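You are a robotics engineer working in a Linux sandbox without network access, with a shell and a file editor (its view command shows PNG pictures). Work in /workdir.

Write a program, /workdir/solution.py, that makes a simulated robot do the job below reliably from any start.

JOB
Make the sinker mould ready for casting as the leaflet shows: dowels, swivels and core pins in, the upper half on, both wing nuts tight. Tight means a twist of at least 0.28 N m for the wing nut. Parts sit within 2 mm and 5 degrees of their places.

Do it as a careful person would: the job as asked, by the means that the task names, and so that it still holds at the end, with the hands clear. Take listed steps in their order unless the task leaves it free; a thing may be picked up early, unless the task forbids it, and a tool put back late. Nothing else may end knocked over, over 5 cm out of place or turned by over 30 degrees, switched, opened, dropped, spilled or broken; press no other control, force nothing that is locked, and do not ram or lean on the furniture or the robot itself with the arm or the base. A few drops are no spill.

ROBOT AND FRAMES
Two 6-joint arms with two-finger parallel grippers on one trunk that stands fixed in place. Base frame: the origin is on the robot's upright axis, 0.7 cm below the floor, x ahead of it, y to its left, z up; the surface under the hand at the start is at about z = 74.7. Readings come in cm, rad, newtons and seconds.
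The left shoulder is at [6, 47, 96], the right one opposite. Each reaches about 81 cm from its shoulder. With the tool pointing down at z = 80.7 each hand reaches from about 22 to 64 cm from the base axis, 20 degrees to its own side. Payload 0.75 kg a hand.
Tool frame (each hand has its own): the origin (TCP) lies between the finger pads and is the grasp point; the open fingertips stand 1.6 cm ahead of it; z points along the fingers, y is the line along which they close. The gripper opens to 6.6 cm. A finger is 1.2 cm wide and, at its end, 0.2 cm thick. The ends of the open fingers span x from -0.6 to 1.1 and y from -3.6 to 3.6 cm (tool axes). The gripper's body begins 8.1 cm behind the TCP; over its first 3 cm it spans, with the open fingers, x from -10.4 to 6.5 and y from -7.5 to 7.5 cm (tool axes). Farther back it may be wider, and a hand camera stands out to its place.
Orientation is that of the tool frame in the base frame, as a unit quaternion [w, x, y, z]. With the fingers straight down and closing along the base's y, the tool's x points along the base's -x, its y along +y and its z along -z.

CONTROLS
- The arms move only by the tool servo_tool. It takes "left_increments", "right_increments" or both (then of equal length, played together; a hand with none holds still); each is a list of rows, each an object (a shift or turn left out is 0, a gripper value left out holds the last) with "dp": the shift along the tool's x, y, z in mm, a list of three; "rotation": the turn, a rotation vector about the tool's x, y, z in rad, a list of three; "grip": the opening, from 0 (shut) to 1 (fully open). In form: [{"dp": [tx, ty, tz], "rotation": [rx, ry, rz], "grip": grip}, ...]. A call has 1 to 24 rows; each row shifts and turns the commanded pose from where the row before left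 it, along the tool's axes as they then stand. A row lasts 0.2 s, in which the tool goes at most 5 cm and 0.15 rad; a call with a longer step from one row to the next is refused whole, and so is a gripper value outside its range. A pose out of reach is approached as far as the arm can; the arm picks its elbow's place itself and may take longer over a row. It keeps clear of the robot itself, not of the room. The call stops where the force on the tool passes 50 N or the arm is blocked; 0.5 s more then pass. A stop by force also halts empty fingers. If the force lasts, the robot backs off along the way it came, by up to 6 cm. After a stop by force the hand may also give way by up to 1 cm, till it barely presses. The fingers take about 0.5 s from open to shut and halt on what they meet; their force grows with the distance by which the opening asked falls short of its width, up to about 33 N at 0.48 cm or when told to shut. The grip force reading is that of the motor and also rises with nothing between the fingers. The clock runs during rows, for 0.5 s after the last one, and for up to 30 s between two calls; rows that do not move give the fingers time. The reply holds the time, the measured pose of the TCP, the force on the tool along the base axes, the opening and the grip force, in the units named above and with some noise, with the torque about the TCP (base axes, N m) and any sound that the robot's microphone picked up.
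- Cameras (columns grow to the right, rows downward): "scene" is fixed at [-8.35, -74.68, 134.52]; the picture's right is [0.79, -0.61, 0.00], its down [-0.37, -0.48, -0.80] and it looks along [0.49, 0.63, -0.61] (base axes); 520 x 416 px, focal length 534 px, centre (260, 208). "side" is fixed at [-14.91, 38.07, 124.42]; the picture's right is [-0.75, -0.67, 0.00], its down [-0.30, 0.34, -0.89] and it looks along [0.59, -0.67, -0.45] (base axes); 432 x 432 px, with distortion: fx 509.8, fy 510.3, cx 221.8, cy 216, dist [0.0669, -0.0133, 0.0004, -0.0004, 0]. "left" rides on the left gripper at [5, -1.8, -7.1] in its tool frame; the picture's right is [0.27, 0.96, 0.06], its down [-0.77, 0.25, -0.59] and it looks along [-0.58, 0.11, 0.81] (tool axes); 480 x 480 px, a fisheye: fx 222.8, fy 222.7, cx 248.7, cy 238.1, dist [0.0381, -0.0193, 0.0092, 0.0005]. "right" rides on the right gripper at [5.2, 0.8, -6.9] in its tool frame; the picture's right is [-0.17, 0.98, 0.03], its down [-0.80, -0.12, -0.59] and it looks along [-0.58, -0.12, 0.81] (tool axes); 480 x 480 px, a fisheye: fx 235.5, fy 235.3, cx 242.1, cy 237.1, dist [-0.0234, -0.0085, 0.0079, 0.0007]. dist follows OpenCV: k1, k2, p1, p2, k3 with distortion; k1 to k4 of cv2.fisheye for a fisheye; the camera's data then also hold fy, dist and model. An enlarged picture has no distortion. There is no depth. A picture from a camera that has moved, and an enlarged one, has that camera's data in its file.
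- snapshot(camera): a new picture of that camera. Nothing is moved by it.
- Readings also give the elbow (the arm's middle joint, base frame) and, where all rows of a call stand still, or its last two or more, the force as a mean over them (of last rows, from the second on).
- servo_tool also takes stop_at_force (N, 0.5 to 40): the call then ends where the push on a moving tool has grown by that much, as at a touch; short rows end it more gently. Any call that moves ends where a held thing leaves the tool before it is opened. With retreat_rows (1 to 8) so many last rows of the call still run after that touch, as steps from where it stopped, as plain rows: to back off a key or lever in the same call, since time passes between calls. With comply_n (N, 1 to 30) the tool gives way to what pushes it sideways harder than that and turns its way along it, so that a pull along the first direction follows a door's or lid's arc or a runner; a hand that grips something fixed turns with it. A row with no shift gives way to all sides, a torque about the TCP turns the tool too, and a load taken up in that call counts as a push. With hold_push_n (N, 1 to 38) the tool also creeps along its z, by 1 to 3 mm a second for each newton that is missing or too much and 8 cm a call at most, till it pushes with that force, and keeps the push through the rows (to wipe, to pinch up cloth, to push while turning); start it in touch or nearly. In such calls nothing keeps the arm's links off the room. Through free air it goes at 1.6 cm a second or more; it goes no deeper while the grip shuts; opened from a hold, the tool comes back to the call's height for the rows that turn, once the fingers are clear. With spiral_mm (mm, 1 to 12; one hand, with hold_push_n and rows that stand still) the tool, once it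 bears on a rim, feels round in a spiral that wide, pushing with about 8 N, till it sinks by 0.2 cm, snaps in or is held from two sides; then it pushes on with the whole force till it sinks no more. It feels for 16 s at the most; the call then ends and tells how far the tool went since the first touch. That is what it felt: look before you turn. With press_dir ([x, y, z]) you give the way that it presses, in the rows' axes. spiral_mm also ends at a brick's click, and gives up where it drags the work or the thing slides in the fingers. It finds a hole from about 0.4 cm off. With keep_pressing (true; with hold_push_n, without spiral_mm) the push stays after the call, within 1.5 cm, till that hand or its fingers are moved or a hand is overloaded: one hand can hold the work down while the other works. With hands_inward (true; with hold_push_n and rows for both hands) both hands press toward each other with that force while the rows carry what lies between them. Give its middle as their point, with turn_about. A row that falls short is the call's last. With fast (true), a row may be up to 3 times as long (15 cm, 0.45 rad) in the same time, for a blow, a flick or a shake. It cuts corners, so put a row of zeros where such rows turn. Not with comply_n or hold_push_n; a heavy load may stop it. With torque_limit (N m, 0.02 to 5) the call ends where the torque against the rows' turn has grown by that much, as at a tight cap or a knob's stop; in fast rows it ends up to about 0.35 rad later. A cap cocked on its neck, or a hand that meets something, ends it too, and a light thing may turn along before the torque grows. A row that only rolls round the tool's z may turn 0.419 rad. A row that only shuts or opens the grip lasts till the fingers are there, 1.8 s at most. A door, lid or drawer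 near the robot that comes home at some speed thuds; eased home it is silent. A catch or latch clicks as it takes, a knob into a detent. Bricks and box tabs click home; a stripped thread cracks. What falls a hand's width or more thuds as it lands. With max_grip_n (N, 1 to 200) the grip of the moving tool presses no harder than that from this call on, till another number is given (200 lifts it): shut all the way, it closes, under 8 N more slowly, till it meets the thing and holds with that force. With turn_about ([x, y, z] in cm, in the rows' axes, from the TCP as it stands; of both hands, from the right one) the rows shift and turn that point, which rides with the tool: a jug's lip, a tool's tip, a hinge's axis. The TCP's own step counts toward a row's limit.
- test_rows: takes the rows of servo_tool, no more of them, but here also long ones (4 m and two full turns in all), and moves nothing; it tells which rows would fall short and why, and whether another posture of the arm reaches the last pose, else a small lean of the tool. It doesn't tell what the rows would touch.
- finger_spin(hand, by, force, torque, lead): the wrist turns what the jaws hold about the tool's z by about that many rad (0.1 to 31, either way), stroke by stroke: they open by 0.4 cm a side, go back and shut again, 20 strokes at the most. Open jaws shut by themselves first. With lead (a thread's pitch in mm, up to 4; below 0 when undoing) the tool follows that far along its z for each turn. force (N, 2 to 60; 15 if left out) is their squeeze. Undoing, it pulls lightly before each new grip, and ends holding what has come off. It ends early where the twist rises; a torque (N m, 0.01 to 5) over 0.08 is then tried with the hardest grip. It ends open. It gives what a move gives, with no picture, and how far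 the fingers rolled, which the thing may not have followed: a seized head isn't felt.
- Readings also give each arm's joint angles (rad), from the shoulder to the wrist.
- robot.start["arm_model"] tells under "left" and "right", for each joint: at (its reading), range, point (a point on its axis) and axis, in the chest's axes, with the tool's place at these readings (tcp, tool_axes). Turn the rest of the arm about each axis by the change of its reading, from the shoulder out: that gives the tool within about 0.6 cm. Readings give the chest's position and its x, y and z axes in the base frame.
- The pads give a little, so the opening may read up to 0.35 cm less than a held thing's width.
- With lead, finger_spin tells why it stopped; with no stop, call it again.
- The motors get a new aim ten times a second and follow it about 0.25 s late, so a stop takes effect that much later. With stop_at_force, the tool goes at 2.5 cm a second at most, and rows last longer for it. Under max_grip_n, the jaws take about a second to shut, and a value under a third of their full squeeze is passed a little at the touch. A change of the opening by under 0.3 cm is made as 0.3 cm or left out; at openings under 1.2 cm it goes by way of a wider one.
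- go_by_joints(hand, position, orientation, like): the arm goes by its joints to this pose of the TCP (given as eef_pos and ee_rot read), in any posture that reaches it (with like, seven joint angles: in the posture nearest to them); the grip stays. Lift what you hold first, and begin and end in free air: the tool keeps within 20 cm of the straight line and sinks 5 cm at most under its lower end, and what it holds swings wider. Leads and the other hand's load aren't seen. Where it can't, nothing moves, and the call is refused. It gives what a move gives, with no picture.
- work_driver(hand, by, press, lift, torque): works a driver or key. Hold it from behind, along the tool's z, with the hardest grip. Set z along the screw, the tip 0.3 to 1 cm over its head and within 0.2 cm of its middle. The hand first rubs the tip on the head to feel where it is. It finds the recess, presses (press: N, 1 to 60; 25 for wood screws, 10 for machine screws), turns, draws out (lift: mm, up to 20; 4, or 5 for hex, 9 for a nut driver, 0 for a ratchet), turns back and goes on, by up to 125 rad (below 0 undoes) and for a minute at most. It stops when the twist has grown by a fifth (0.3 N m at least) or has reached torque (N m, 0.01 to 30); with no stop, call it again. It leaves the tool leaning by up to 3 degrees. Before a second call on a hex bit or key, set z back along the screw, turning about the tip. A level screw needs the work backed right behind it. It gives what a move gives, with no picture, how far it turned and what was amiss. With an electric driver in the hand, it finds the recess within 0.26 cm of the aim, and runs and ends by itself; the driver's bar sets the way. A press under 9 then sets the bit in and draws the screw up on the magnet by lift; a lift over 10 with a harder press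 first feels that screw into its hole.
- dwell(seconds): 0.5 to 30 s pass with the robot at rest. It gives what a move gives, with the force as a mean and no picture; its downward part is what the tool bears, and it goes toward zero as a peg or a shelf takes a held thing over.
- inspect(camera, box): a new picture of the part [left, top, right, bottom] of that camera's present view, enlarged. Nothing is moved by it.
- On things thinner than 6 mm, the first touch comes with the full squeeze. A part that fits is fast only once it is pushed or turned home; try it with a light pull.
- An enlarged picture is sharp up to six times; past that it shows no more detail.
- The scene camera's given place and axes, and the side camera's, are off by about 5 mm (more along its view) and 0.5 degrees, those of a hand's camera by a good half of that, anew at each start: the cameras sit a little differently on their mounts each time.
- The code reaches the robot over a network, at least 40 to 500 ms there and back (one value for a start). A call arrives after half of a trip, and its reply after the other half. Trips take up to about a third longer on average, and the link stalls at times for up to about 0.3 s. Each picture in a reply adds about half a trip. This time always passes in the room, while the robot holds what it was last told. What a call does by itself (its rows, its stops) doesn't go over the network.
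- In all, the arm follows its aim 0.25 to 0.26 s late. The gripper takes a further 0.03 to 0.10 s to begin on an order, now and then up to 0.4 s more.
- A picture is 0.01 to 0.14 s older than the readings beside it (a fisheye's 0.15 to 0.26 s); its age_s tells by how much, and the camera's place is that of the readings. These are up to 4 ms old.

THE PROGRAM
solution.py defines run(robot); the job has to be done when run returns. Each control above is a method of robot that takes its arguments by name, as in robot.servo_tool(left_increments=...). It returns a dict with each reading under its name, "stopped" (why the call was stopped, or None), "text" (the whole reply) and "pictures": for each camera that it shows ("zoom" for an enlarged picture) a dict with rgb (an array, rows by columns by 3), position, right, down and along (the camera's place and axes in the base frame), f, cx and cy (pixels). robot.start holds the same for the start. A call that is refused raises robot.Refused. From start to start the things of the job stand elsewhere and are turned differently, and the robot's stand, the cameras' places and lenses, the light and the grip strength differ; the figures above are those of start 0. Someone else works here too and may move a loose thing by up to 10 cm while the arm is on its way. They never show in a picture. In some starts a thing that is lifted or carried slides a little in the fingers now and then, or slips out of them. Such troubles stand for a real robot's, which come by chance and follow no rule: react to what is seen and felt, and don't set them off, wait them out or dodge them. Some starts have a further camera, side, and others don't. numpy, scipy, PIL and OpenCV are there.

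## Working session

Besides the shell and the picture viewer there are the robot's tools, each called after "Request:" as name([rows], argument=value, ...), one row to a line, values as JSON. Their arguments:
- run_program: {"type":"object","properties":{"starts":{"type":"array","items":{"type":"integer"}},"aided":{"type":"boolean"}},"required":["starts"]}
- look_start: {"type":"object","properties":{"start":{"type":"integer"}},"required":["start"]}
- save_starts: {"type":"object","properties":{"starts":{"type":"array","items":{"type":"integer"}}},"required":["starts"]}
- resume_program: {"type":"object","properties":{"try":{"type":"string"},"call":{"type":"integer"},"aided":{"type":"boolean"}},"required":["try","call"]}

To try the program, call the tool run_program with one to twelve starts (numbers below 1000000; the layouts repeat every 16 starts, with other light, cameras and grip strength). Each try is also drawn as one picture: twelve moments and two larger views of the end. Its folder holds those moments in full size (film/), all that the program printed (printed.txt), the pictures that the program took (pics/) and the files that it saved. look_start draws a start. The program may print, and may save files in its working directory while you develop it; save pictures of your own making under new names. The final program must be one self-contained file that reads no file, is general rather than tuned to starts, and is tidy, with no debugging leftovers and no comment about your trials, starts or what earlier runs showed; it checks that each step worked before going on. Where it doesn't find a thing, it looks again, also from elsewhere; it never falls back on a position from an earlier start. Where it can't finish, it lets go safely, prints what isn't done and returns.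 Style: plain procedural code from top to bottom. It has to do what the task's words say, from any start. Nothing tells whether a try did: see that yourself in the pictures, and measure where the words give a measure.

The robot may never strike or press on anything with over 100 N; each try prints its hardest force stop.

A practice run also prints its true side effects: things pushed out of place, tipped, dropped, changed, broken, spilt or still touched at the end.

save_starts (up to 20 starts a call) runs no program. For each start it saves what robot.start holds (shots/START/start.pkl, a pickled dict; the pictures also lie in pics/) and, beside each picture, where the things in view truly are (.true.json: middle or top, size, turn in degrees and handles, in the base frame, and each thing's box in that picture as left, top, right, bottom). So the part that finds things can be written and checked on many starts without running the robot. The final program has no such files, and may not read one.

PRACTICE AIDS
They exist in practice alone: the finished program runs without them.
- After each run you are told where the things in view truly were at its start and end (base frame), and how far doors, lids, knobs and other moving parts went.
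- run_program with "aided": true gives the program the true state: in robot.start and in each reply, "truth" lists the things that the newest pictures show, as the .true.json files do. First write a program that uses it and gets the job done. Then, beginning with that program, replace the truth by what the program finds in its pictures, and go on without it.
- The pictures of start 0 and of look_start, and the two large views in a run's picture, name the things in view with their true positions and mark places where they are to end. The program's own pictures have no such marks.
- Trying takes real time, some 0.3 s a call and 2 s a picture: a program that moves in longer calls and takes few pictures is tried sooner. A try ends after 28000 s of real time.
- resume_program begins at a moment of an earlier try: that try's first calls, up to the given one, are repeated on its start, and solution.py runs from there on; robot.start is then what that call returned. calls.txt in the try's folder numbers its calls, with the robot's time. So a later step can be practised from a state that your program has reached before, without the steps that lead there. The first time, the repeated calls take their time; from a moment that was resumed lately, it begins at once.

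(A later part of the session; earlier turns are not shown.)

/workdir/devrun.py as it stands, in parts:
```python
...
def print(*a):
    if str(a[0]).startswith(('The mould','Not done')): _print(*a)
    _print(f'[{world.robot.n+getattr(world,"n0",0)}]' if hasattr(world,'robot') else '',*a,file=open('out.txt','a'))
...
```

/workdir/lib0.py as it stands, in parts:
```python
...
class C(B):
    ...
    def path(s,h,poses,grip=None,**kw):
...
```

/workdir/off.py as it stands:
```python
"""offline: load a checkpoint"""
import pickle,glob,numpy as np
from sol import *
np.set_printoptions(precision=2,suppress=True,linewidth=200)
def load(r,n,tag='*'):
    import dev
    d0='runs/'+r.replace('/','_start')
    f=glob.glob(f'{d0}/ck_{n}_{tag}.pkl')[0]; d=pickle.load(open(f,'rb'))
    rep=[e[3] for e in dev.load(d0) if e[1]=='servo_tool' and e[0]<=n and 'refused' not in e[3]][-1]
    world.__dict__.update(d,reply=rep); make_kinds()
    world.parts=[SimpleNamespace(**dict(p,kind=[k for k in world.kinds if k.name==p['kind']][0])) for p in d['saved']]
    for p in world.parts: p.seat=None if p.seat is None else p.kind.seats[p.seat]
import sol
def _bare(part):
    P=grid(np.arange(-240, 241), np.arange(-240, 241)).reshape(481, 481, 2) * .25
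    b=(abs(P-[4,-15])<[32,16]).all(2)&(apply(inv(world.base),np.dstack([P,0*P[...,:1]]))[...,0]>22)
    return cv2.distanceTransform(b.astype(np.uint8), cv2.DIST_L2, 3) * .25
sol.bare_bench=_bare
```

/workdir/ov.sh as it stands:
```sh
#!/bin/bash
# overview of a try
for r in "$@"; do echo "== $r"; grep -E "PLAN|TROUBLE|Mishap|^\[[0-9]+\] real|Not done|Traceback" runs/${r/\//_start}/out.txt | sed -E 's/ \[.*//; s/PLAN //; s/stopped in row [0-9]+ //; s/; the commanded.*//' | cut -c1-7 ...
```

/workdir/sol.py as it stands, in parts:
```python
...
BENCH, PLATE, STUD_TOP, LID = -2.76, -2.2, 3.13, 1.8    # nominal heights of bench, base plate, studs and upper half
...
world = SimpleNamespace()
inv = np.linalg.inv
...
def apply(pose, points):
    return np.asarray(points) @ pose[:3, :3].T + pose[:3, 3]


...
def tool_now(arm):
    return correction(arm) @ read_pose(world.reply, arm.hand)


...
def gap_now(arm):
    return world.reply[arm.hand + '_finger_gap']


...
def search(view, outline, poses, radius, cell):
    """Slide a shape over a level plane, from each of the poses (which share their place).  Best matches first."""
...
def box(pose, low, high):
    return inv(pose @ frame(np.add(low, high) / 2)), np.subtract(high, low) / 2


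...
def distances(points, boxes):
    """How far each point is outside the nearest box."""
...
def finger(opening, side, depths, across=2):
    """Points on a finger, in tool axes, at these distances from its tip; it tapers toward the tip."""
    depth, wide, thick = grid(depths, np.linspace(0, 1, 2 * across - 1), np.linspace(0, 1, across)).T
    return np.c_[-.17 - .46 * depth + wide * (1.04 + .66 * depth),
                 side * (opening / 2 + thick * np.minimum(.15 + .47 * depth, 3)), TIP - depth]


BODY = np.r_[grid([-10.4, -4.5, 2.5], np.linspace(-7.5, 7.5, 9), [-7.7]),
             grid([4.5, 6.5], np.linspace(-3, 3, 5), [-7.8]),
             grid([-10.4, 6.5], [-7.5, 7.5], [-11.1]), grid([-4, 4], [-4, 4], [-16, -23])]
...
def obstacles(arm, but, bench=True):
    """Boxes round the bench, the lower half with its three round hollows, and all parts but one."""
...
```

View /workdir/tmp/a.png

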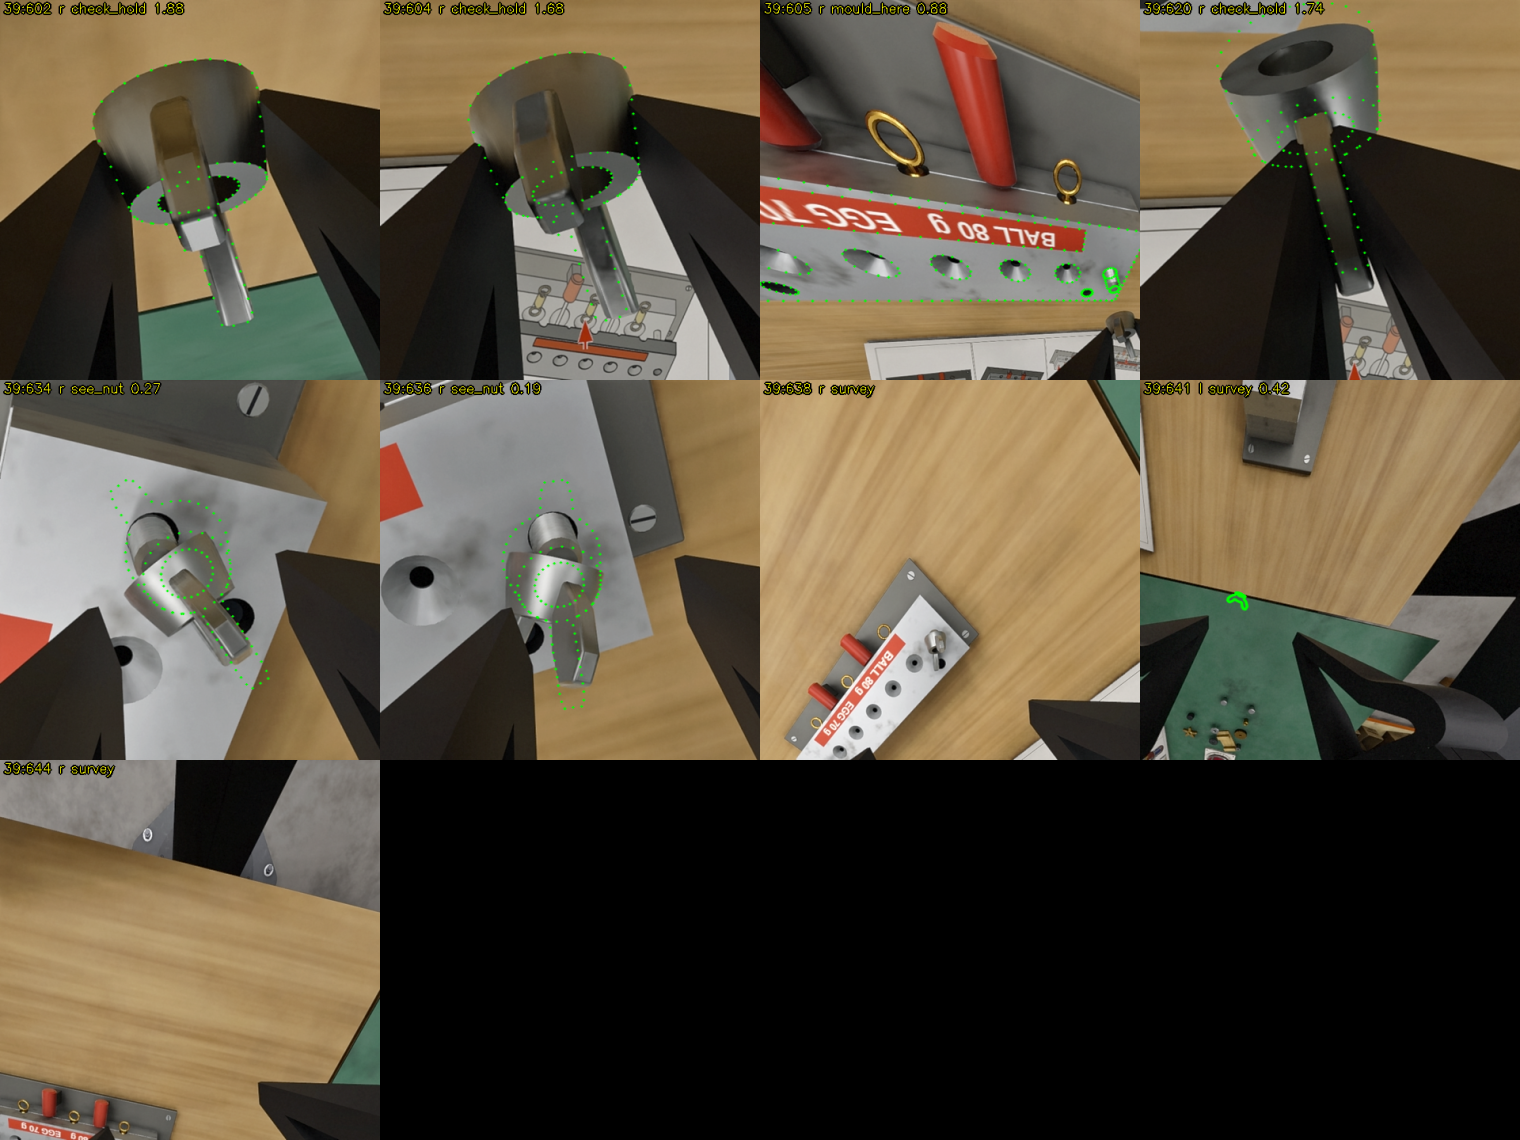

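```bash
cd /workdir && cat calls.py | head -30; python3 calls.py 048/39 599 632 | cut -c1-200
```

```text
import dev,numpy as np,sys
np.set_printoptions(precision=2,suppress=True,linewidth=200)
r,lo,hi=sys.argv[1],int(sys.argv[2]),int(sys.argv[3])
L=dev.load('runs/'+r.replace('/','_start'))
for e in L:
    if lo<=e[0]<=hi and e[1]=='servo_tool' and 'refused' not in e[3]:
        k=[k for k in e[2] if 'incr' in k][0]; h=k.split('_')[0]; R=e[3]
        print(e[0],h[0],len(e[2][k]),np.array(R[h+'_eef_pos']),np.delete(R[h+'_joint angles'],2),np.array(R[h+'_wrist_force']),np.array(R[h+'_moment']),R[h+'_finger_gap'],R[h+'_gripper_force'],(R['stopped'] or '')[-30:])
599 r 5 [ 59.36 -15.82  74.99] [ 0.35  1.08  0.96  0.73  0.95 -1.52] [ 0.4 -0.1  0. ] [-0.02 -0.11 -0.07] 2.78 0.1 
600 r 1 [ 59.37 -15.75  75.06] [ 0.35  1.08  0.96  0.74  0.95 -1.52] [2.  0.3 1.3] [-0.07 -0.08 -0.06] 1.63 32.7 
601 r 6 [ 59.2  -15.81  77.69] [ 0.35  1.03  0.98  0.72  0.98 -1.49] [ 4.2  2.4 -2.5] [ 0.   -0.07 -0.05] 1.63 33.3 
603 r 20 [ 50.56 -15.67  83.47] [ 0.72  0.55  1.71 -0.78  0.44  1.1 ] [ 2.5  2.  -0.7] [-0.06  0.06 -0.01] 1.52 33.1 
606 r 3 [ 50.43 -15.44  81.84] [ 0.72  0.58  1.69 -0.74  0.44  1.06] [-3.1 -1.9  0.7] [-0.03  0.01 -0.02] 1.52 33.0 
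607 r 5 [ 50.59 -15.31  81.86] [ 0.72  0.58  1.7  -0.78  0.41  1.11] [ 1.4  1.6 -0.5] [-0.04  0.04 -0.04] 1.52 33.2 
608 r 5 [ 50.49 -15.57  81.7 ] [ 0.72  0.58  1.7  -0.79  0.41  1.11] [ 0.5  0.4 -0.9] [-0.05  0.09 -0.07] 1.52 33.5 
609 r 3 [ 50.54 -15.59  81.1 ] [ 0.72  0.6   1.7  -0.77  0.41  1.1 ] [-2.9 -1.2  2. ] [-0.05  0.02  0.01] 1.52 33.0 
610 r 5 [ 50.5  -15.58  81.07] [ 0.72  0.6   1.7  -0.76  0.41  1.09] [-1.2 -0.8 -0.9] [ 0.02 -0.01  0.  ] 1.52 32.5 
611 r 5 [ 50.53 -15.49  81.09] [ 0.72  0.6   1.7  -0.77  0.41  1.09] [ 1.4  0.1 -0.7] [-0.06  0.06 -0.08] 1.52 33.2 
612 r 5 [ 50.79 -15.5   81.59] [ 0.71  0.59  1.71 -0.82  0.39  1.13] [0.9 0.2 2.2] [-0.07  0.02 -0.11] 0.26 33.1 
613 r 5 [ 50.86 -15.48  81.61] [ 0.71  0.59  1.7  -0.8   0.38  1.1 ] [-4.5 -4.5 12.6] [-0.1   0.06 -0.04] 0.26 33.4 
614 r 5 [ 50.75 -15.51  81.6 ] [ 0.71  0.59  1.7  -0.75  0.39  1.06] [ 5.4  2.6 -1.2] [ 0.16 -0.17  0.04] 0.26 32.8 
615 r 5 [ 50.77 -15.5   81.61] [ 0.71  0.59  1.7  -0.76  0.39  1.06] [-0.1 -1.   8.9] [ 0.   -0.04 -0.01] 0.26 32.6 
616 r 4 [ 50.65 -15.54  81.62] [ 0.71  0.59  1.69 -0.73  0.41  1.05] [5.7 4.1 5.9] [ 0.22 -0.25  0.05] 0.26 32.9 
617 r 3 [ 50.62 -15.54  81.63] [ 0.71  0.59  1.69 -0.74  0.42  1.06] [5.8 3.3 8.8] [ 0.14 -0.25  0.  ] 0.26 32.5 
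618 r 4 [ 50.61 -15.52  81.63] [ 0.71  0.59  1.69 -0.73  0.42  1.05] [ 0.9  1.  -0.2] [0.03 0.   0.03] 0.26 32.8 
619 r 5 [ 50.39 -15.77  83.33] [ 0.71  0.55  1.68 -0.65  0.47  0.96] [-0.4  0.8 -1.9] [ 0.05 -0.04  0.04] 0.26 33.1 
621 r 2 [ 50.52 -15.41  82.87] [ 0.72  0.56  1.68 -0.71  0.45  1.  ] [ 0.3 -0.3  0.5] [-0.08  0.05 -0.04] 0.26 32.6 
622 r 5 [ 50.48 -15.43  82.42] [ 0.72  0.57  1.68 -0.71  0.45  1.  ] [-0.8 -0.5  0.6] [-0.06  0.02 -0.07] 0.26 32.8 
623 r 3 [ 50.53 -15.4   82.  ] [ 0.72  0.58  1.69 -0.74  0.43  1.04] [ 0.6  0.2 -0.1] [-0.05  0.   -0.06] 0.26 32.8 
624 r 5 [ 50.53 -15.45  81.95] [ 0.72  0.58  1.69 -0.73  0.43  1.03] [ 2.7  1.1 -1.4] [ 0.03 -0.06  0.06] 0.26 32.9 
625 r 5 [ 50.54 -15.52  81.78] [ 0.72  0.58  1.71 -0.79  0.41  1.08] [ 2.5  1.9 -0.6] [-0.04  0.02 -0.06] 0.26 33.2 
626 r 5 [ 50.52 -15.51  81.69] [ 0.72  0.58  1.71 -0.81  0.4   1.1 ] [3.  2.1 0.3] [-0.06 -0.02 -0.06] 0.26 32.5 
627 r 4 [ 50.43 -15.58  81.66] [ 0.72  0.58  1.7  -0.76  0.41  1.07] [4.5 2.6 2. ] [ 0.23 -0.23  0.06] 0.26 32.6 
628 r 4 [ 50.44 -15.54  81.64] [ 0.72  0.59  1.7  -0.75  0.42  1.05] [-1.2 -1.  13.2] [ 0.05 -0.04 -0.01] 0.26 32.6 
629 r 16 [ 50.58 -15.01  82.08] [ 0.83  1.09  0.7  -0.59  1.63  1.95] [-3.6 -5.   6. ] [-0.03 -0.03  0.07] 0.26 32.7 
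630 r 4 [ 50.59 -14.96  82.06] [ 0.83  1.1   0.69 -0.59  1.64  1.93] [0.4 1.2 7.8] [-0.16  0.21 -0.08] 0.26 32.8 
631 r 1 [ 50.63 -14.94  82.06] [ 0.83  1.1   0.69 -0.59  1.64  1.93] [ 2.   2.2 -0.2] [-0.09  0.01 -0.05] 1.26 0.0 
632 r 7 [ 50.63 -14.87  84.8 ] [ 0.83  1.08  0.64 -0.59  1.71  1.88] [ 1.1  0.5 -1.5] [ 0.05 -0.02  0.08] 1.26 0.0 
```

```bash
cd /workdir && cat slips.py; grep -h " held " runs/04[458]_*/out.txt | awk '{print}' | wc -l; awk '/^\[426\]/{f=1} /^\[560\]/{f=0} f' runs/048_start46/out.txt | cut -c1-190 | head -130
```

```text
from dv import *
for run in sorted(glob.glob('runs/'+sys.argv[1]+'*')):
    L=[e for e in dev.load(run) if e[1]=='servo_tool' and 'stopped' in e[3]]
    for i,e in enumerate(L):
        if 'left the tool' in (e[3]['stopped'] or ''):
            h='left' if 'left_increments' in e[2] else 'right'; rows=e[2][h+'_increments']
            if rows[0]['grip']>0: continue
            j=i
            while L[j-1][2].get(h+'_increments',[{'grip':1}])[0]['grip']==0: j-=1
            print(run[5:],e[0],e[3]['stopped'][11:18],len(rows),'grasp',L[j][3][h+'_eef_pos'],L[j][3][h+'_gripper_force'],'slip',e[3][h+'_eef_pos'],'dt',round(e[3]['time_s']-L[j][3]['time_s'],1),e[3][h+'_finger_gap'],e[3][h+'_wrist_force'],[l for l in e[3]['text'].split('\n') if 'sound' in l or 'heard' in l])
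1073
[426]  mould [-0.032  0.011 -0.041 -0.001  0.001 -0.001] 0.84
[426]  pinpoint core pin [ 3.17  -4.777  0.016] [-0.065  0.053  0.012  0.012  0.009 -0.013] 0.93 5 ('T', [49.2, -3.8, 76.0], -90.0, 0)
[426]  sits core pin [ 0.046 -0.048  0.016  0.037  0.005 -0.01 ]
[426] PLAN core pin left 14.33 final 1.51 [ 0.53  1.18  0.75  0.67  0.96 -1.18] [ 1.03  0.89  1.28 -0.79  0.75  1.54] [-3.1 -6.1]
[429]  seen core pin [-5.227  5.314 -2.22 ] [ 0.114  0.072 -0.    -0.001  0.005 -0.004] 0.81
[431]  seen core pin [-5.241  5.32  -2.219] [-0.013  0.006  0.001  0.001 -0.004  0.   ] 0.6
[432]    settle [ 0.032  0.203 -0.139] [ 0.7 -0.3 -0.1] 1.2
[433]    settle [ 0.02   0.062 -0.155] [ 0.2 -0.3  0.1] -0.8
[434]    settle [ 0.009 -0.309 -0.432] [-0.5  0.2 -0.5] 3.5
[435]    settle [ 0.081 -0.387 -0.315] [-0.3  0.7 -1. ] 1.9
[436]    settle [ 0.041 -0.377 -0.324] [-0.5  1.5 -0.4] 5.0
[437]    settle [ 0.19  -0.356 -0.369] [-0.7  1.  -0.7] 1.7
[438]    settle [ 0.212 -0.376 -0.357] [-1.2 -0.1 -0.6] 2.6
[439]    settle [ 0.204 -0.33  -0.362] [-1.   0.4 -0.5] 4.7
[440]    settle [ 0.2   -0.318 -0.34 ] [-0.4  0.6 -0.4] 3.7
[441]    settle [ 0.266 -0.271 -0.381] [-0.6 -0.7 -0.1] 1.3
[442]  gripped 2.09 1.51 [-0.041  0.409 -0.363] [-0.238  0.416  0.266  0.003 -0.01   0.018]
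[442] Mishap: the fingers missed the core pin
[453] PLAN core pin left 14.94 relay 0.32 [ 0.57  1.2   0.79  0.85  0.75 -1.38] [ 0.87  0.88  1.48  1.1   0.8  -2.04] [  1.2 -20.6]
[456]  seen core pin [-5.277  5.501 -2.218] [-0.036  0.181  0.    -0.    -0.002 -0.052] 0.89
[458]  seen core pin [-5.244  5.507 -2.218] [ 0.033  0.006  0.001  0.    -0.001  0.002] 0.84
[459]    settle [ 0.022 -0.066 -0.227] [0.4 0.3 0.2] 1.4
[460]    settle [-0.098 -0.386 -0.847] [-0.6  0.6 -0.3] 1.5
[461]    settle [-0.127 -0.336 -0.806] [-0.5  1.2 -0.3] 1.7
[462] STOP  ['left hand out of reach, approached as far as the arm can: row 1 (row 1: joint 2 at its end (1 is at the shoulder); short by 0.8 cm and 0.017 rad)']
[462]    settle [ 0.039 -0.363 -0.434] [-0.6  1.4 -0.6] 5.2
[463]    settle [ 0.045 -0.395 -0.452] [-0.9  0.8 -0.8] 3.2
[464]    settle [ 0.072 -0.397  0.104] [-0.8  1.2 -1.1] 8.3
[465]    settle [ 0.12  -0.294 -0.449] [-0.5  1.  -0.8] 5.5
[466]    settle [ 0.17  -0.334 -0.473] [-1.6 -0.  -1.2] 2.9
[467]    settle [ 0.213 -0.304 -0.475] [-0.9  0.6 -1.5] 5.8
[468]  gripped 0.77 0.32 [-0.179  0.243 -0.454] [-0.215  0.226  0.448  0.004 -0.009  0.013]
[468] Mishap: the fingers missed the core pin
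[478] PLAN core pin left 8.1 relay 0.32 [ 0.62  1.18  0.76  0.58  0.74 -1.24] [ 0.88  1.03  1.06  0.65  1.21 -2.02] [  0.3 -19.7]
[481]  seen core pin [-5.73   5.293 -2.216] [-0.486 -0.214  0.001  0.     0.002  0.001] 0.85
[483]  seen core pin [-5.745  5.316 -2.216] [-0.015  0.023  0.    -0.001  0.004  0.014] 0.86
[484]    settle [ 0.046  0.089 -0.031] [-0.3  0.4  0.8] 1.0
[485]    settle [-0.224 -0.119 -0.506] [-0.6  0.4 -0.2] 1.5
[486]    settle [-0.234 -0.13  -0.505] [-0.6  0.4 -0.2] 0.9
[487]    settle [-0.2   -0.151 -0.491] [-0.7  0.5 -1. ] 4.2
[488]    settle [-0.183 -0.17  -0.498] [-0.8  0.7 -1.4] 4.3
[489]    settle [-0.2   -0.172  0.048] [-1.   0.8 -1.5] 7.6
[490]    settle [-0.172 -0.163 -0.512] [-1.1  0.3 -1.3] 2.2
[491]    settle [-0.161 -0.141 -0.492] [-1.1  0.4 -1.4] 5.0
[492]    settle [-0.035 -0.002 -0.536] [-0.7 -0.5 -0.6] 3.2
[493]  gripped 0.88 0.32 [-0.332  0.109 -0.375] [0.046 0.052 0.508 0.011 0.004 0.013]
[493] Mishap: the fingers missed the core pin
[496] PLAN core pin left 16.63 final 1.51 [ 0.59  1.2   0.64  0.36  1.03 -1.02] [ 0.97  0.91  1.14 -0.45  0.86  1.21] [-3.1 -5.9]
[498]  seen core pin [-5.774  5.362 -2.217] [-0.03   0.046 -0.001  0.     0.001 -0.   ] 0.8
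[500]  seen core pin [-5.755  5.369 -2.216] [ 0.019  0.008  0.001  0.    -0.003  0.001] 0.76
[501]    settle [-0.242  0.006 -0.15 ] [-0.1 -0.3  0. ] 0.9
[502]    settle [-0.105 -0.248 -0.535] [-0.4 -0.9 -0.4] -0.1
[503]    settle [-0.118 -0.155 -0.187] [-0.4 -0.6 -0.3] 0.8
[504]    settle [-0.     0.026 -0.386] [ 0.  -1.3  0.3] -0.5
[505]    settle [ 0.363 -0.542  0.04 ] [-0.1  0.3 -1.1] 7.5
[506]    settle [ 0.304 -0.499 -0.144] [ 0.1  0.5 -0.5] 0.7
[507]    settle [ 0.332 -0.611  0.001] [-0.1  0.4 -1.1] 5.3
[508]    settle [ 0.331 -0.611  0.001] [-0.1  0.5 -1.2] 4.2
[509]    settle [ 0.317 -0.59  -0.009] [-0.2  0.7 -0.9] 2.6
[510]    settle [ 0.315 -0.557 -0.01 ] [ 0.   1.  -0.8] 3.1
[511]    settle [ 0.391 -0.349 -0.279] [ 0.3  0.6 -0. ] 2.0
[512]    settle [ 0.392 -0.398  0.008] [ 0.3  0.6 -0.2] 7.1
[513]  gripped 2.09 1.51 [ 0.215  0.428 -0.374] [-0.389  0.391  0.256 -0.003 -0.01   0.006]
[513] Mishap: the fingers missed the core pin
[517] PLAN core pin left 15.85 final 1.51 [ 0.57  1.17  0.76  0.63  0.86 -1.23] [ 1.    0.92  1.2  -0.76  0.76  1.48] [-3.1 -3.9]
[519]  seen core pin [-5.756  5.677 -2.216] [-0.     0.308  0.    -0.    -0.002 -0.067] 0.95
[521]  seen core pin [-5.733  5.69  -2.215] [0.023 0.013 0.001 0.    0.001 0.001] 0.77
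[522]    settle [ 0.019 -0.003 -0.135] [ 0.1 -0.3 -0. ] 0.0
[523]    settle [-0.085 -0.402 -1.173] [-0.8  0.4  0. ] 3.0
[524]    settle [ 0.146 -0.342  0.025] [-0.2  1.1 -1.2] 5.1
[525]    settle [ 0.146 -0.353  0.04 ] [-0.4  1.8 -1. ] 3.0
[526]    settle [ 0.104 -0.157 -0.312] [-0.3  0.1 -0.1] 0.5
[527]    settle [ 0.03  -0.154 -0.376] [-0.6  0.6  0.4] 1.6
[528]    settle [ 0.101 -0.214 -0.097] [-0.4  0.8 -0.3] 2.7
[529]    settle [ 0.122 -0.224 -0.076] [-0.1  0.9 -0.8] 3.8
[530]    settle [ 0.122 -0.224 -0.076] [-0.1  0.7 -0.8] 3.8
[532]  gripped 1.39 1.51 [ 0.049  0.228 -0.128] [ 0.07  -0.143  0.129 -0.003 -0.008 -0.003]
[535]  held [-0.002 -0.002 -0.028 -0.004  0.002 -0.009] 0.96 0.96 1.39 w [-0.015 -0.003  0.024] ('T', [56.6, 1.9, 77.0], -178.0, 0)
[535]  convey [5.  5.5 6.  6.  6.  6.  6.  6.  6.  5.8 5.3 4.6]
[537]  held [ 0.051  0.006 -0.046 -0.    -0.     0.001] 0.92 0.92 1.39 w [-0.007 -0.068  0.005] ('T', [49.5, 2.6, 79.0], -91.0, 1)
[538]  mould [-0.047  0.     0.012  0.001 -0.001 -0.   ] 0.88
[539]    settle [ 0.032 -0.148 -0.281] [-0.2 -0.1 -0.4] 1.6
[540]    settle [-0.079 -0.076 -0.15 ] [ 0.   0.3 -0.2] -0.7
[541]    settle [-0.09  -0.067 -0.15 ] [ 0.   0.3 -0.2] -0.6
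[542]    settle [-0.058 -0.041 -0.123] [0.1 0.1 0.1] -0.5
[543]    settle [ 0.054  0.344 -0.122] [ 0.5 -0.2  0.2] 1.7
[544]    settle [ 0.036  0.091 -0.047] [-0.8  0.3  0.2] -0.3
[545]    settle [-0.072  0.025 -0.022] [-1.3  0.8  0. ] 3.9
[546]    settle [ 0.049 -0.083 -0.073] [-1.6  0.5  0.2] -0.6
[547]    settle [-0.031 -0.025 -0.034] [-1.3  0.9  0.2] -0.9
[547]  release [ 0.031 -0.065  0.054  0.024 -0.015 -0.003] 0.0 1.4
[551]  mould [-0.033 -0.023 -0.047 -0.001 -0.001  0.   ] 0.95
[554]  mould [ 0.027  0.034 -0.043 -0.002 -0.002 -0.   ] 0.83
[554]  pinpoint core pin [-3.095 -4.724 -0.024] [ 0.046  0.068 -0.082 -0.026  0.038  0.002] 0.94 5 ('T', [49.3, 2.4, 76.0], -90.0, 0)
[554]  sits core pin [ 0.029  0.005 -0.024 -0.001  0.021 -0.002]
[556]  mould [-0.002  0.026 -0.045  0.001  0.    -0.001] 0.9
[558]  mould [ 0.021  0.037 -0.027 -0.    -0.     0.   ] 0.71
[558]  pinpoint swivel [-6.274 -2.09  -0.02 ] [-0.026 -0.044 -0.02   0.    -0.009  0.014] 0.76 15 ('T', [49.2, 5.6, 76.0], 90.0, 0)
[558]  sits swivel [-0.026 -0.044 -0.02   0.    -0.009  0.014]
[561]  mould [-0.027 -0.01  -0.065 -0.001  0.001 -0.   ] 0.9
[563]  mould [-0.06   0.011 -0.024 -0.     0.001 -0.001] 0.76
[563]  pinpoint swivel [ 6.28  -2.174 -0.009] [ 0.032 -0.127 -0.009 -0.003  0.008 -0.004] 0.77 13 ('T', [49.0, -7.0, 76.0], -91.0, 0)
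[563]  sits swivel [ 0.032 -0.127 -0.009 -0.003  0.008 -0.004]
[566]  mould [ 0.03  -0.01  -0.025 -0.     0.001 -0.   ] 0.8
[568]  mould [-0.042 -0.031 -0.049 -0.001  0.002 -0.   ] 0.82
[568]  pinpoint swivel [ 0.066 -2.033  0.047] [ 0.066  0.014  0.047 -0.021 -0.002  0.013] 0.83 15 ('T', [49.2, -0.7, 76.0], 89.0, 0)
[568]  sits swivel [ 0.066  0.014  0.047 -0.021 -0.002  0.013]
[570]  mould [-0.004 -0.004 -0.035 -0.001  0.001 -0.   ] 0.9
[572]  mould [-0.026  0.008 -0.043 -0.002  0.002 -0.   ] 0.84
[572]  pinpoint core pin [ 3.169 -4.79   0.006] [ 0.045 -0.06   0.006  0.002  0.032  0.003] 0.93 5 ('T', [49.2, -3.8, 76.0], -90.0, 0)
[572]  sits core pin [ 0.045 -0.06   0.006  0.002  0.032  0.003]
[575]  mould [-0.02   0.031 -0.044 -0.    -0.002  0.   ] 0.93
[577]  mould [ 0.039  0.018 -0.04  -0.002 -0.002 -0.   ] 0.81
[577]  pinpoint core pin [-3.118 -4.72   0.016] [ 0.006  0.01   0.016  0.036 -0.029  0.017] 0.88 5 ('T', [49.3, 2.4, 76.0], -90.0, 0)
[577]  sits core pin [ 0.006  0.01   0.016  0.036 -0.029  0.017]
[577] PLAN upper half left 1.68 final 6.03 [0.2  0.95 1.24 0.73 1.03 1.2 ] [0.67 1.07 0.89 0.64 0.84 1.9 ] [-0.5  0. ]
[580]  seen upper half [-25.393   4.412  -2.975] [-0.014 -0.02  -0.007  0.001  0.002 -0.   ] 0.98
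[582]  seen upper half [-25.39    4.378  -2.979] [ 0.003 -0.034 -0.004  0.002 -0.001 -0.001] 0.98
[583]    settle [-0.045  0.01  -0.199] [0.1 0.1 0.2] 0.9
[584]    settle [ 0.038 -0.121 -0.124] [-0.  -0.3 -0.2] 0.9
[585]    settle [-0.033 -0.132 -0.175] [-0.1 -0.  -0.1] 0.3
[586]    settle [ 0.004 -0.002 -0.018] [ 0.1 -0.1  0.1] 0.1
[587]  gripped 6.01 6.03 [ 0.007 -0.001 -0.017] [-0.014  0.012  0.007 -0.     0.001  0.001]
[588]   heave 1.3854339537824956 10.592345467445043 [-0.    -0.031  0.002 -0.007 -0.006  0.009]
[590]  held [-0.027  0.016 -0.002  0.    -0.     0.002] 0.97 0.97 6.01 w [-0.025 -0.012 -0.014] ('T', [52.6, 26.2, 85.0], -100.0, 2)
[590]  convey [9.8 9.4 8.5 8.5 8.5 8.5 8.4 8.  8.  8.  8.  7.9]
[592]  held [-0.012  0.01  -0.017  0.002  0.    -0.001] 0.98 0.98 6.01 w [-0.019 -0.01   0.007] ('T', [51.5, -0.5, 83.1], -90.0, 1)
[594]  held [ 0.029 -0.009  0.021 -0.001  0.001  0.   ] 0.98 0.98 6.01 w [ 0.036  0.009 -0.   ] ('T', [51.4, -0.6, 81.2], -90.0, 0)
[594]    settle [ 0.048 -0.194 -0.517] [-0.2  0.2 -0.2] 0.8000000000000003
[595]    settle [ 0.04  -0.006  0.113] [ 0.3  0.3 -0.2] -0.6999999999999997
```

```bash
cd /workdir && for r in 044/46 045/62; do ./ov.sh $r; echo; done; grep -n -A16 "PLAN core pin left" runs/044_start46/out.txt | cut -c1-190 | head -40;  grep -n -A16 "PLAN core pin left" runs/045_start62/out.txt | cut -c1-190 | head -40; cat runs/046_start110/printed.txt
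cat > tmp/s.py <<'EOF'
import glob,re
for f in sorted(glob.glob('runs/0[34]*/out.txt')):
    g=None
    T=open(f).read().split('\n')
    for i,l in enumerate(T):
        m=re.search(r'gripped (\S+) (\S+)',l)
        if m: g=float(m[1])
        if 'PLAN' in l: plan=l.split('[')[1][:50]
        m=re.search(r' held \[.*?\] (\S+) (\S+) (\S+) w (\[.*?\]) (.*)',l)
        if m and g and float(m[3])<g-.3: print(f[5:-8],plan,g,l[:6],m.groups())
EOF
python3 tmp/s.py
```

```text
== 044/46
[159] dowel right 0.1 final 0.84 | [221] dowel right 0.99 final 0.84 | [289] swivel right 0.06 final 0.94 | [318] swivel left 0.08 final 0.94 | [350] swivel left 1.8 final 4.73 | [393] swivel right 1.38 relay 0.94 | [411] swivel left 0.08 final 0.94 | [444] core pin right 0.07 final 1.51 | [480] core pin left 6.56 relay 0.32 | [507] core pin left 0.1 final 1.51 | [560] upper half left 1.69 final 6.03 | [601] wing nut right 0.05 final 1.78 | [723] wing nut left 0.09 final 1.78 | [847] real 1703 cpu 179 | 

== 045/62
[144] dowel right 0.1 final 0.84 | [228] dowel right 0.99 final 0.84 | [286] swivel right 0.07 final 4.73 | [317] swivel left 0.11 final 4.73 | [347] swivel right 0.28 final 4.73 | [373] core pin right 0.07 final 1.51 | [402] core pin right 0.11 final 1.51 | [458] core pin left 6.51 relay 0.32 | [484] core pin left 0.1 final 1.51 | [537] upper half left 1.67 final 6.03 | [578] wing nut right 0.05 final 1.78 | [694] wing nut left 0.07 final 1.78 | [816] real 1713 cpu 148 | 

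294:[480] PLAN core pin left 6.56 relay 0.32 [ 0.58  1.19  0.77  0.76  0.76 -1.28] [ 0.88  0.87  1.47  1.03  0.78 -1.96] [  1.2 -20.6]
295-[483]  seen core pin [-5.185  5.331 -2.219] [ 0.11   0.121  0.001  0.001 -0.006 -0.02 ] 0.8
296-[485]  seen core pin [-5.216  5.27  -2.22 ] [-0.031 -0.061 -0.    -0.     0.003  0.002] 0.94
297-[486]    settle [ 0.045 -0.355 -0.604] [-0.3  0.3 -0.1] 0.9
298-[487]    settle [0.151 0.182 0.443] [ 0.3  0.7 -0.1] -0.9
299-[488]    settle [-0.076 -0.112 -0.14 ] [-0.4  1.1  0.1] -0.8
300-[489]    settle [-0.178 -0.039 -0.362] [-0.2  0.3 -0.1] 2.3
301-[490]    settle [-0.121 -0.169 -0.286] [-0.1  0.3 -0.9] 4.7
302-[491]    settle [-0.114 -0.152 -0.285] [-0.1  0.2 -1. ] 1.6
303-[492]    settle [-0.125 -0.151 -0.295] [-0.3  0.3 -1.1] 2.1
304-[493]    settle [-0.117 -0.13  -0.313] [-0.7  0.1 -1. ] 2.0
305-[494]    settle [-0.101 -0.111 -0.323] [-0.9  0.1 -0.9] 1.1
306-[495]    settle [-0.103 -0.11  -0.334] [-1.1  0.2 -0.9] 3.2
307-[496]    settle [-0.105 -0.092 -0.324] [-0.9  0.1 -0.4] 6.8
308-[498]  gripped 0.22 0.32 [-0.311  0.075 -0.17 ] [0.143 0.008 0.286 0.014 0.001 0.002]
309-[501]  held [-0.018 -0.069  0.012 -0.003 -0.024 -0.008] 0.75 0.75 0.24 w [ 0.032 -0.065  0.002] ('T', [56.8, 1.9, 76.6], -172.0, 1)
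310-[501]  convey [4.  4.  4.4 4.5 4.5 4.5 4.4 3.  3.  2.9 2.5 2.4]
--
313:[507] PLAN core pin left 0.1 final 1.51 [0.96 0.82 1.4  0.39 0.79 1.75] [ 0.93  0.97  1.03 -0.31  0.94 -2.06] [-3.1 -5.3]
314-[510]  seen core pin [ -1.059 -19.328  -2.222] [-0.114 -0.005 -0.002  0.004  0.007 -0.003] 0.99
315-[512]  seen core pin [ -1.041 -19.316  -2.224] [ 0.018  0.013 -0.002  0.002  0.004 -0.001] 0.96
316-[513]    settle [ 0.071 -0.041 -0.088] [ 0.1  0.1 -0. ] 0.5
317-[514]    settle [-0.079 -0.143 -0.286] [-0.2  0.4 -0.1] 1.6
318-[515]    settle [0.061 0.104 0.021] [ 0.   0.6 -0.2] -0.5
319-[516]    settle [-0.015 -0.029 -0.065] [-0.4  0.7  0.2] -0.4
320-[517]  gripped 1.39 1.51 [ 0.018 -0.033 -0.062] [ 0.104  0.1    0.04   0.013 -0.015 -0.   ]
321-[519]  held [ 0.029 -0.072  0.002  0.     0.003  0.   ] 0.87 0.87 1.39 w [0.061 0.048 0.008] ('T', [30.5, -2.1, 76.7], 150.0, 1)
322-[519]  convey [3.3 4.  4.7 5.1 5.5 5.5 5.5 5.5 5.  5.  5.  4.1]
323-[522]  held [ 0.038  0.064 -0.015 -0.001 -0.011  0.003] 0.77 0.77 1.39 w [0.064 0.031 0.026] ('T', [49.3, 2.1, 79.0], -90.0, 1)
324-[523]  mould [ 0.004 -0.032 -0.026 -0.001 -0.001 -0.   ] 0.92
325-[524]    settle [-0.043 -0.175 -0.489] [-0.2  0.  -0.1] 0.4
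326-[525]    settle [0.108 0.08  0.123] [ 0.   0.1 -0.3] -0.1
327-[526]    settle [0.012 0.061 0.296] [-0.1  0.4  0.4] -1.3
328-[527]    settle [ 0.072  0.027 -0.059] [-0.1  0.1  0. ] -0.3
329-[528]    settle [-0.089  0.185 -0.388] [-0.1  0.1 -0.1] 0.0
294:[458] PLAN core pin left 6.51 relay 0.32 [ 0.58  1.19  0.78  0.77  0.75 -1.28] [ 0.89  0.88  1.46  1.02  0.78 -1.95] [  1.6 -20.6]
295-[461]  seen core pin [-5.195  5.206 -2.219] [ 0.124  0.001  0.001  0.001 -0.004 -0.011] 0.84
296-[463]  seen core pin [-5.184  5.252 -2.22 ] [ 0.011  0.046 -0.001 -0.001  0.006 -0.016] 0.66
297-[464]    settle [ 0.021 -0.216 -0.234] [-0.2  0.7 -1.2] 1.7
298-[465]    settle [-0.026 -0.065 -0.299] [-0.   0.6 -0.5] 0.6
299-[466]    settle [-0.204 -0.154 -0.294] [-0.4  0.5 -0.2] 2.3
300-[467]    settle [-0.151 -0.154 -0.263] [ 0.2  0.4 -0.7] 0.8
301-[468]    settle [-0.136 -0.094 -0.301] [-0.3 -0.1 -0.2] 1.6
302-[469]    settle [-0.136 -0.094 -0.301] [-0.3 -0.1 -0.2] 3.7
303-[470]    settle [-0.136 -0.094 -0.301] [-0.3 -0.1 -0.2] 3.5
304-[471]    settle [-0.136 -0.104 -0.3  ] [-0.3 -0.1 -0.2] 2.6
305-[472]    settle [-0.119 -0.105 -0.32 ] [-0.5 -0.1 -0.1] 3.0
306-[473]    settle [-0.075 -0.092 -0.33 ] [-0.9 -0.1 -0.5] 3.3
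307-[475]  gripped 0.24 0.32 [-0.285  0.081 -0.188] [0.126 0.012 0.24  0.012 0.002 0.007]
308-[478]  held [-0.061 -0.044  0.006 -0.001 -0.005 -0.005] 0.84 0.84 0.24 w [ 0.055 -0.037  0.036] ('T', [56.9, 1.7, 77.0], -172.0, 1)
309-[478]  convey [3.9 4.  4.4 4.5 4.5 4.5 4.4 3.  3.  2.9 2.5 2.5]
310-[480]  held [ 0.045  0.045  0.     0.002 -0.005 -0.   ] 0.8 0.8 0.24 w [-0.006  0.056 -0.03 ] ('T', [30.8, -2.3, 76.9], 150.0, 2)
--
312:[484] PLAN core pin left 0.1 final 1.51 [0.96 0.83 1.39 0.38 0.79 1.76] [ 0.93  0.97  1.03 -0.31  0.94 -2.06] [-3.1 -5.3]
313-[487]  seen core pin [ -0.736 -19.155  -2.221] [-0.116  0.131 -0.001  0.003  0.006  0.004] 0.7
314-[489]  seen core pin [ -0.74  -19.176  -2.221] [-0.004 -0.021  0.    -0.001 -0.002 -0.008] 0.76
315-[490]    settle [-0.157 -0.006 -0.254] [-0.3  0.1 -0.5] 1.0
316-[491]    settle [-0.076  0.013 -0.236] [-0.2 -0.1 -0.3] 0.2
317-[492]    settle [ 0.026  0.015 -0.11 ] [-0.3 -0.4 -0.3] 1.6
318-[493]    settle [-0.128  0.018 -0.129] [-0.5  0.2  0.3] -1.3
319-[494]    settle [-0.011  0.06   0.022] [-0.5  0.2  0.3] 3.7
320-[495]  gripped 1.38 1.51 [0.031 0.046 0.032] [-0.02  -0.17  -0.03   0.007 -0.     0.   ]
321-[497]  held [-0.03   0.009 -0.004  0.001  0.006 -0.005] 0.91 0.91 1.38 w [-0.03   0.007 -0.005] ('T', [30.6, -2.2, 76.6], 150.0, 0)
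322-[497]  convey [3.  3.7 4.4 5.  5.  5.  5.  5.  5.  5.  5.  4. ]
323-[500]  held [-0.009  0.004  0.247  0.     0.014 -0.003] 0.84 0.85 1.38 w [ 0.004  0.064 -0.239] ('T', [49.1, 2.2, 78.9], -90.0, 1)
324-[501]  mould [-0.012 -0.005 -0.02  -0.001  0.001 -0.   ] 0.9
325-[502]    settle [ 0.115 -0.139 -0.279] [0.1 0.1 0.2] -0.4
326-[503]    settle [ 0.145 -0.023 -0.006] [0.3 0.4 0.2] 0.2
327-[504]    settle [ 0.095 -0.003 -0.055] [ 0.3  0.6 -0.3] 0.2
328-[505]    settle [ 0.001 -0.05  -0.045] [0.1 0.7 0. ] -0.1
Mishap: the core pin is not where it was
The mould is ready for casting.
036_start12 339] PLAN swivel right 14.55 relay 4.35  4.19 [360]  ('0.33', '0.33', '3.86', '[-0.016 -0.011  0.009]', "('T', [32.8, 0.1, 77.1], 156.0, 4)")
048_start39 589] PLAN wing nut right 0.46 final 1.74  1.63 [620]  ('0.33', '0.74', '0.26', '[-0.     0.008 -0.793]', "('T', [50.8, -14.7, 81.4], 15.0, 55)")
```

```bash
cd /workdir && ls runs/048_start46 | grep ck_ | tr '\n' ' '; cat > tmp/c.py <<'EOF'
import sys; sys.path.insert(0,'/workdir')
from off import *
import dev
def at(r,ck,tag,calls):
    load(r,ck,tag); L=dev.load('runs/'+r.replace('/','_start'))
    arm=world.arms[0]; s=world.size
    for c in calls:
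        world.reply=[e[3] for e in L if e[0]==c][0]
        T=tool_now(arm); g=gap_now(arm)
        print(r,c,'gap',g,'tilt',np.degrees(np.arccos(-T[2,2])).round(),'F',arm.base[:3,:3]@world.reply['left_wrist_force'],'stud',apply(inv(T),np.array([-8.5,0,3.13])*s),'dowel',apply(inv(T),np.array([-7.3,1.9,1.6])*s))
        F=np.r_[finger(g,1,np.arange(0,9.6,.2),5),finger(g,-1,np.arange(0,9.6,.2),5)]
        for n,b in (('mould',box(np.eye(4),np.array([-9.8,-2.8,-9])*s,np.array([9.8,2.8,0])*s)),('plate',box(np.eye(4),np.array([-11.6,-5.8,-9])*s,np.array([11.6,3.2,PLATE])*s)),('bench',box(np.eye(4),[-99,-99,-9],[99,99,BENCH*s]))):
            d=distances(apply(T,F),[b]); print('     ',n,d.min().round(2),F[d.argmin()],end='')
        print('   body',distances(apply(T,BODY),obstacles(arm,None)).min().round(2))
at('044/46',480,'cor',[490,495,496])
at('045/62',458,'cor',[470,473])
at('048/46',426,'cor',[436,439,464,467,489,491,505,507,512,524])
EOF
python3 tmp/c.py
```

```text
ck_155_dow.pkl ck_188_dow.pkl ck_213_dow.pkl ck_250_dow.pkl ck_280_swi.pkl ck_289_swi.pkl ck_326_swi.pkl ck_330_swi.pkl ck_361_swi.pkl ck_365_swi.pkl ck_392_swi.pkl ck_397_cor.pkl ck_422_cor.pkl ck_426_cor.pkl ck_446_cor.pkl ck_471_cor.pkl ck_496_cor.pkl ck_517_cor.pkl ck_549_cor.pkl ck_554_swi.pkl ck_554_upp.pkl ck_558_swi.pkl ck_563_swi.pkl ck_568_cor.pkl ck_572_cor.pkl ck_609_upp.pkl ck_612_win.pkl ck_638_win.pkl ck_66_cal.pkl ck_728_win.pkl ck_756_win.pkl Traceback (most recent call last):
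  File "/workdir/tmp/c.py", line 15, in <module>
    at('044/46',480,'cor',[490,495,496])
    ~~^^^^^^^^^^^^^^^^^^^^^^^^^^^^^^^^^^
  File "/workdir/tmp/c.py", line 5, in at
    load(r,ck,tag); L=dev.load('runs/'+r.replace('/','_start'))
    ~~~~^^^^^^^^^^
  File "/workdir/off.py", line 8, in load
    f=glob.glob(f'{d0}/ck_{n}_{tag}.pkl')[0]; d=pickle.load(open(f,'rb'))
      ~~~~~~~~~~~~~~~~~~~~~~~~~~~~~~~~~~~^^^
IndexError: list index out of range
```

```bash
cd /workdir && ls runs/044_start46 runs/045_start62 | grep _cor | tr '\n' ' '; a=$(ls runs/044_start46 | grep _cor | sed -n 2p | cut -d_ -f2); b=$(ls runs/045_start62 | grep _cor | sed -n 2p | cut -d_ -f2); sed -i "s/'044\/46',480/'044\/46',$a/; s/'045\/62',458/'045\/62',$b/" tmp/c.py; python3 tmp/c.py
```

```text
ck_444_cor.pkl ck_468_cor.pkl ck_472_cor.pkl ck_507_cor.pkl ck_531_cor.pkl ck_550_cor.pkl ck_555_cor.pkl ck_373_cor.pkl ck_398_cor.pkl ck_446_cor.pkl ck_450_cor.pkl ck_484_cor.pkl ck_509_cor.pkl ck_527_cor.pkl ck_532_cor.pkl 044/46 490 gap 0.92 tilt 42.0 F [2.57 2.35 4.69] stud [ 2.89 -4.7  -7.93] dowel [ 2.82 -2.88 -5.63]
      mould 0.0 [ 1.63 -2.4  -2.2 ]      plate 1.35 [ 1.15 -1.27  0.2 ]      bench 0.67 [ 0.87 -0.61  1.6 ]   body 0.48
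044/46 495 gap 0.86 tilt 43.0 F [ 9.59 11.11  3.14] stud [ 2.82 -4.58 -7.94] dowel [ 2.79 -2.78 -5.62]
      mould -0.01 [ 1.63 -2.37 -2.2 ]      plate 1.36 [ 1.15 -1.24  0.2 ]      bench 0.71 [ 0.87 -0.58  1.6 ]   body 0.47
044/46 496 gap 0.88 tilt 42.0 F [4.45 4.98 6.77] stud [ 2.81 -4.64 -7.9 ] dowel [ 2.78 -2.83 -5.6 ]
      mould -0.01 [ 1.63 -2.38 -2.2 ]      plate 1.33 [ 1.15 -1.25  0.2 ]      bench 0.7 [ 0.87 -0.59  1.6 ]   body 0.52
045/62 470 gap 0.86 tilt 42.0 F [4.96 5.08 3.44] stud [ 2.93 -4.69 -7.89] dowel [ 2.87 -2.85 -5.61]
      mould 0.01 [ 1.63 -2.37 -2.2 ]      plate 1.31 [ 1.15 -1.24  0.2 ]      bench 0.67 [ 0.87 -0.58  1.6 ]   body 0.5
045/62 473 gap 0.81 tilt 42.0 F [11.49 13.43  3.15] stud [ 2.88 -4.62 -7.88] dowel [ 2.82 -2.81 -5.58]
      mould 0.01 [ 1.63 -2.34 -2.2 ]      plate 1.34 [ 1.15 -1.21  0.2 ]      bench 0.69 [ 0.87 -0.56  1.6 ]   body 0.53
048/46 436 gap 2.09 tilt 38.0 F [3.85 6.77 4.95] stud [ 0.74 -5.7  -4.41] dowel [ 0.36 -3.67 -2.33]
      mould 0.05 [ 1.43 -2.51 -1.2 ]      plate 0.97 [ 0.91 -1.29  1.4 ]      bench 0.71 [0.87 1.19 1.6 ]   body 2.77
048/46 439 gap 2.05 tilt 37.0 F [0.38 3.84 4.67] stud [ 0.68 -5.62 -4.34] dowel [ 0.27 -3.61 -2.24]
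      mould 0.03 [ 1.39 -2.4  -1.  ]      plate 0.97 [ 0.91 -1.27  1.4 ]      bench 0.76 [0.87 1.17 1.6 ]   body 3.0
048/46 464 gap 0.77 tilt 46.0 F [2.37 6.18 8.25] stud [ 2.05 -5.37 -7.74] dowel [ 2.22 -3.49 -5.5 ]
      mould 0.27 [ 1.75 -2.6  -2.8 ]      plate 1.68 [ 1.23 -1.38 -0.2 ]      bench 0.8 [ 0.87 -0.54  1.6 ]   body -0.13
048/46 467 gap 0.73 tilt 46.0 F [0.89 3.35 5.78] stud [ 2.08 -5.24 -7.6 ] dowel [ 2.22 -3.37 -5.35]
      mould 0.26 [ 1.71 -2.49 -2.6 ]      plate 1.67 [ 1.23 -1.36 -0.2 ]      bench 0.85 [ 0.87 -0.52  1.6 ]   body 0.01
048/46 489 gap 0.84 tilt 37.0 F [4.48 3.99 7.56] stud [ 3.07 -4.18 -7.63] dowel [ 2.95 -2.56 -5.19]
      mould 0.03 [ 1.59 -2.26 -2.  ]      plate 1.42 [ 1.15 -1.23  0.2 ]      bench 0.8 [ 0.87 -0.57  1.6 ]   body 0.45
048/46 491 gap 0.79 tilt 37.0 F [10.52 10.62  4.9 ] stud [ 3.07 -4.16 -7.59] dowel [ 2.94 -2.54 -5.15]
      mould 0.04 [ 1.59 -2.24 -2.  ]      plate 1.41 [ 1.15 -1.2   0.2 ]      bench 0.79 [ 0.87 -0.55  1.6 ]   body 0.48
048/46 505 gap 2.16 tilt 24.0 F [-1.28 -0.16  7.5 ] stud [ 0.77 -5.52 -4.67] dowel [ 0.04 -3.65 -2.54]
      mould 0.04 [ 1.43 -2.55 -1.2 ]      plate 0.92 [ 0.99 -1.51  1.  ]      bench 0.58 [ 0.87 -1.23  1.6 ]   body 3.15
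048/46 507 gap 2.16 tilt 24.0 F [3.55 7.37 5.24] stud [ 0.77 -5.58 -4.75] dowel [ 0.05 -3.71 -2.61]
      mould 0.04 [ 1.47 -2.64 -1.4 ]      plate 0.95 [ 1.03 -1.61  0.8 ]      bench 0.52 [ 0.87 -1.23  1.6 ]   body 3.08
048/46 512 gap 2.13 tilt 24.0 F [0.16 6.75 7.05] stud [ 0.72 -5.45 -4.4 ] dowel [ 0.03 -3.54 -2.29]
      mould 0.04 [ 1.39 -2.44 -1.  ]      plate 0.92 [ 0.95 -1.4   1.2 ]      bench 0.77 [0.87 1.21 1.6 ]   body 3.41
048/46 524 gap 2.09 tilt 37.0 F [3.25 7.16 5.04] stud [ 1.06 -5.81 -5.89] dowel [ 0.94 -3.84 -3.72]
      mould 0.02 [ 1.59 -2.89 -2.  ]      plate 1.08 [ 1.11 -1.76  0.4 ]      bench 0.49 [ 0.87 -1.19  1.6 ]   body 1.93
```

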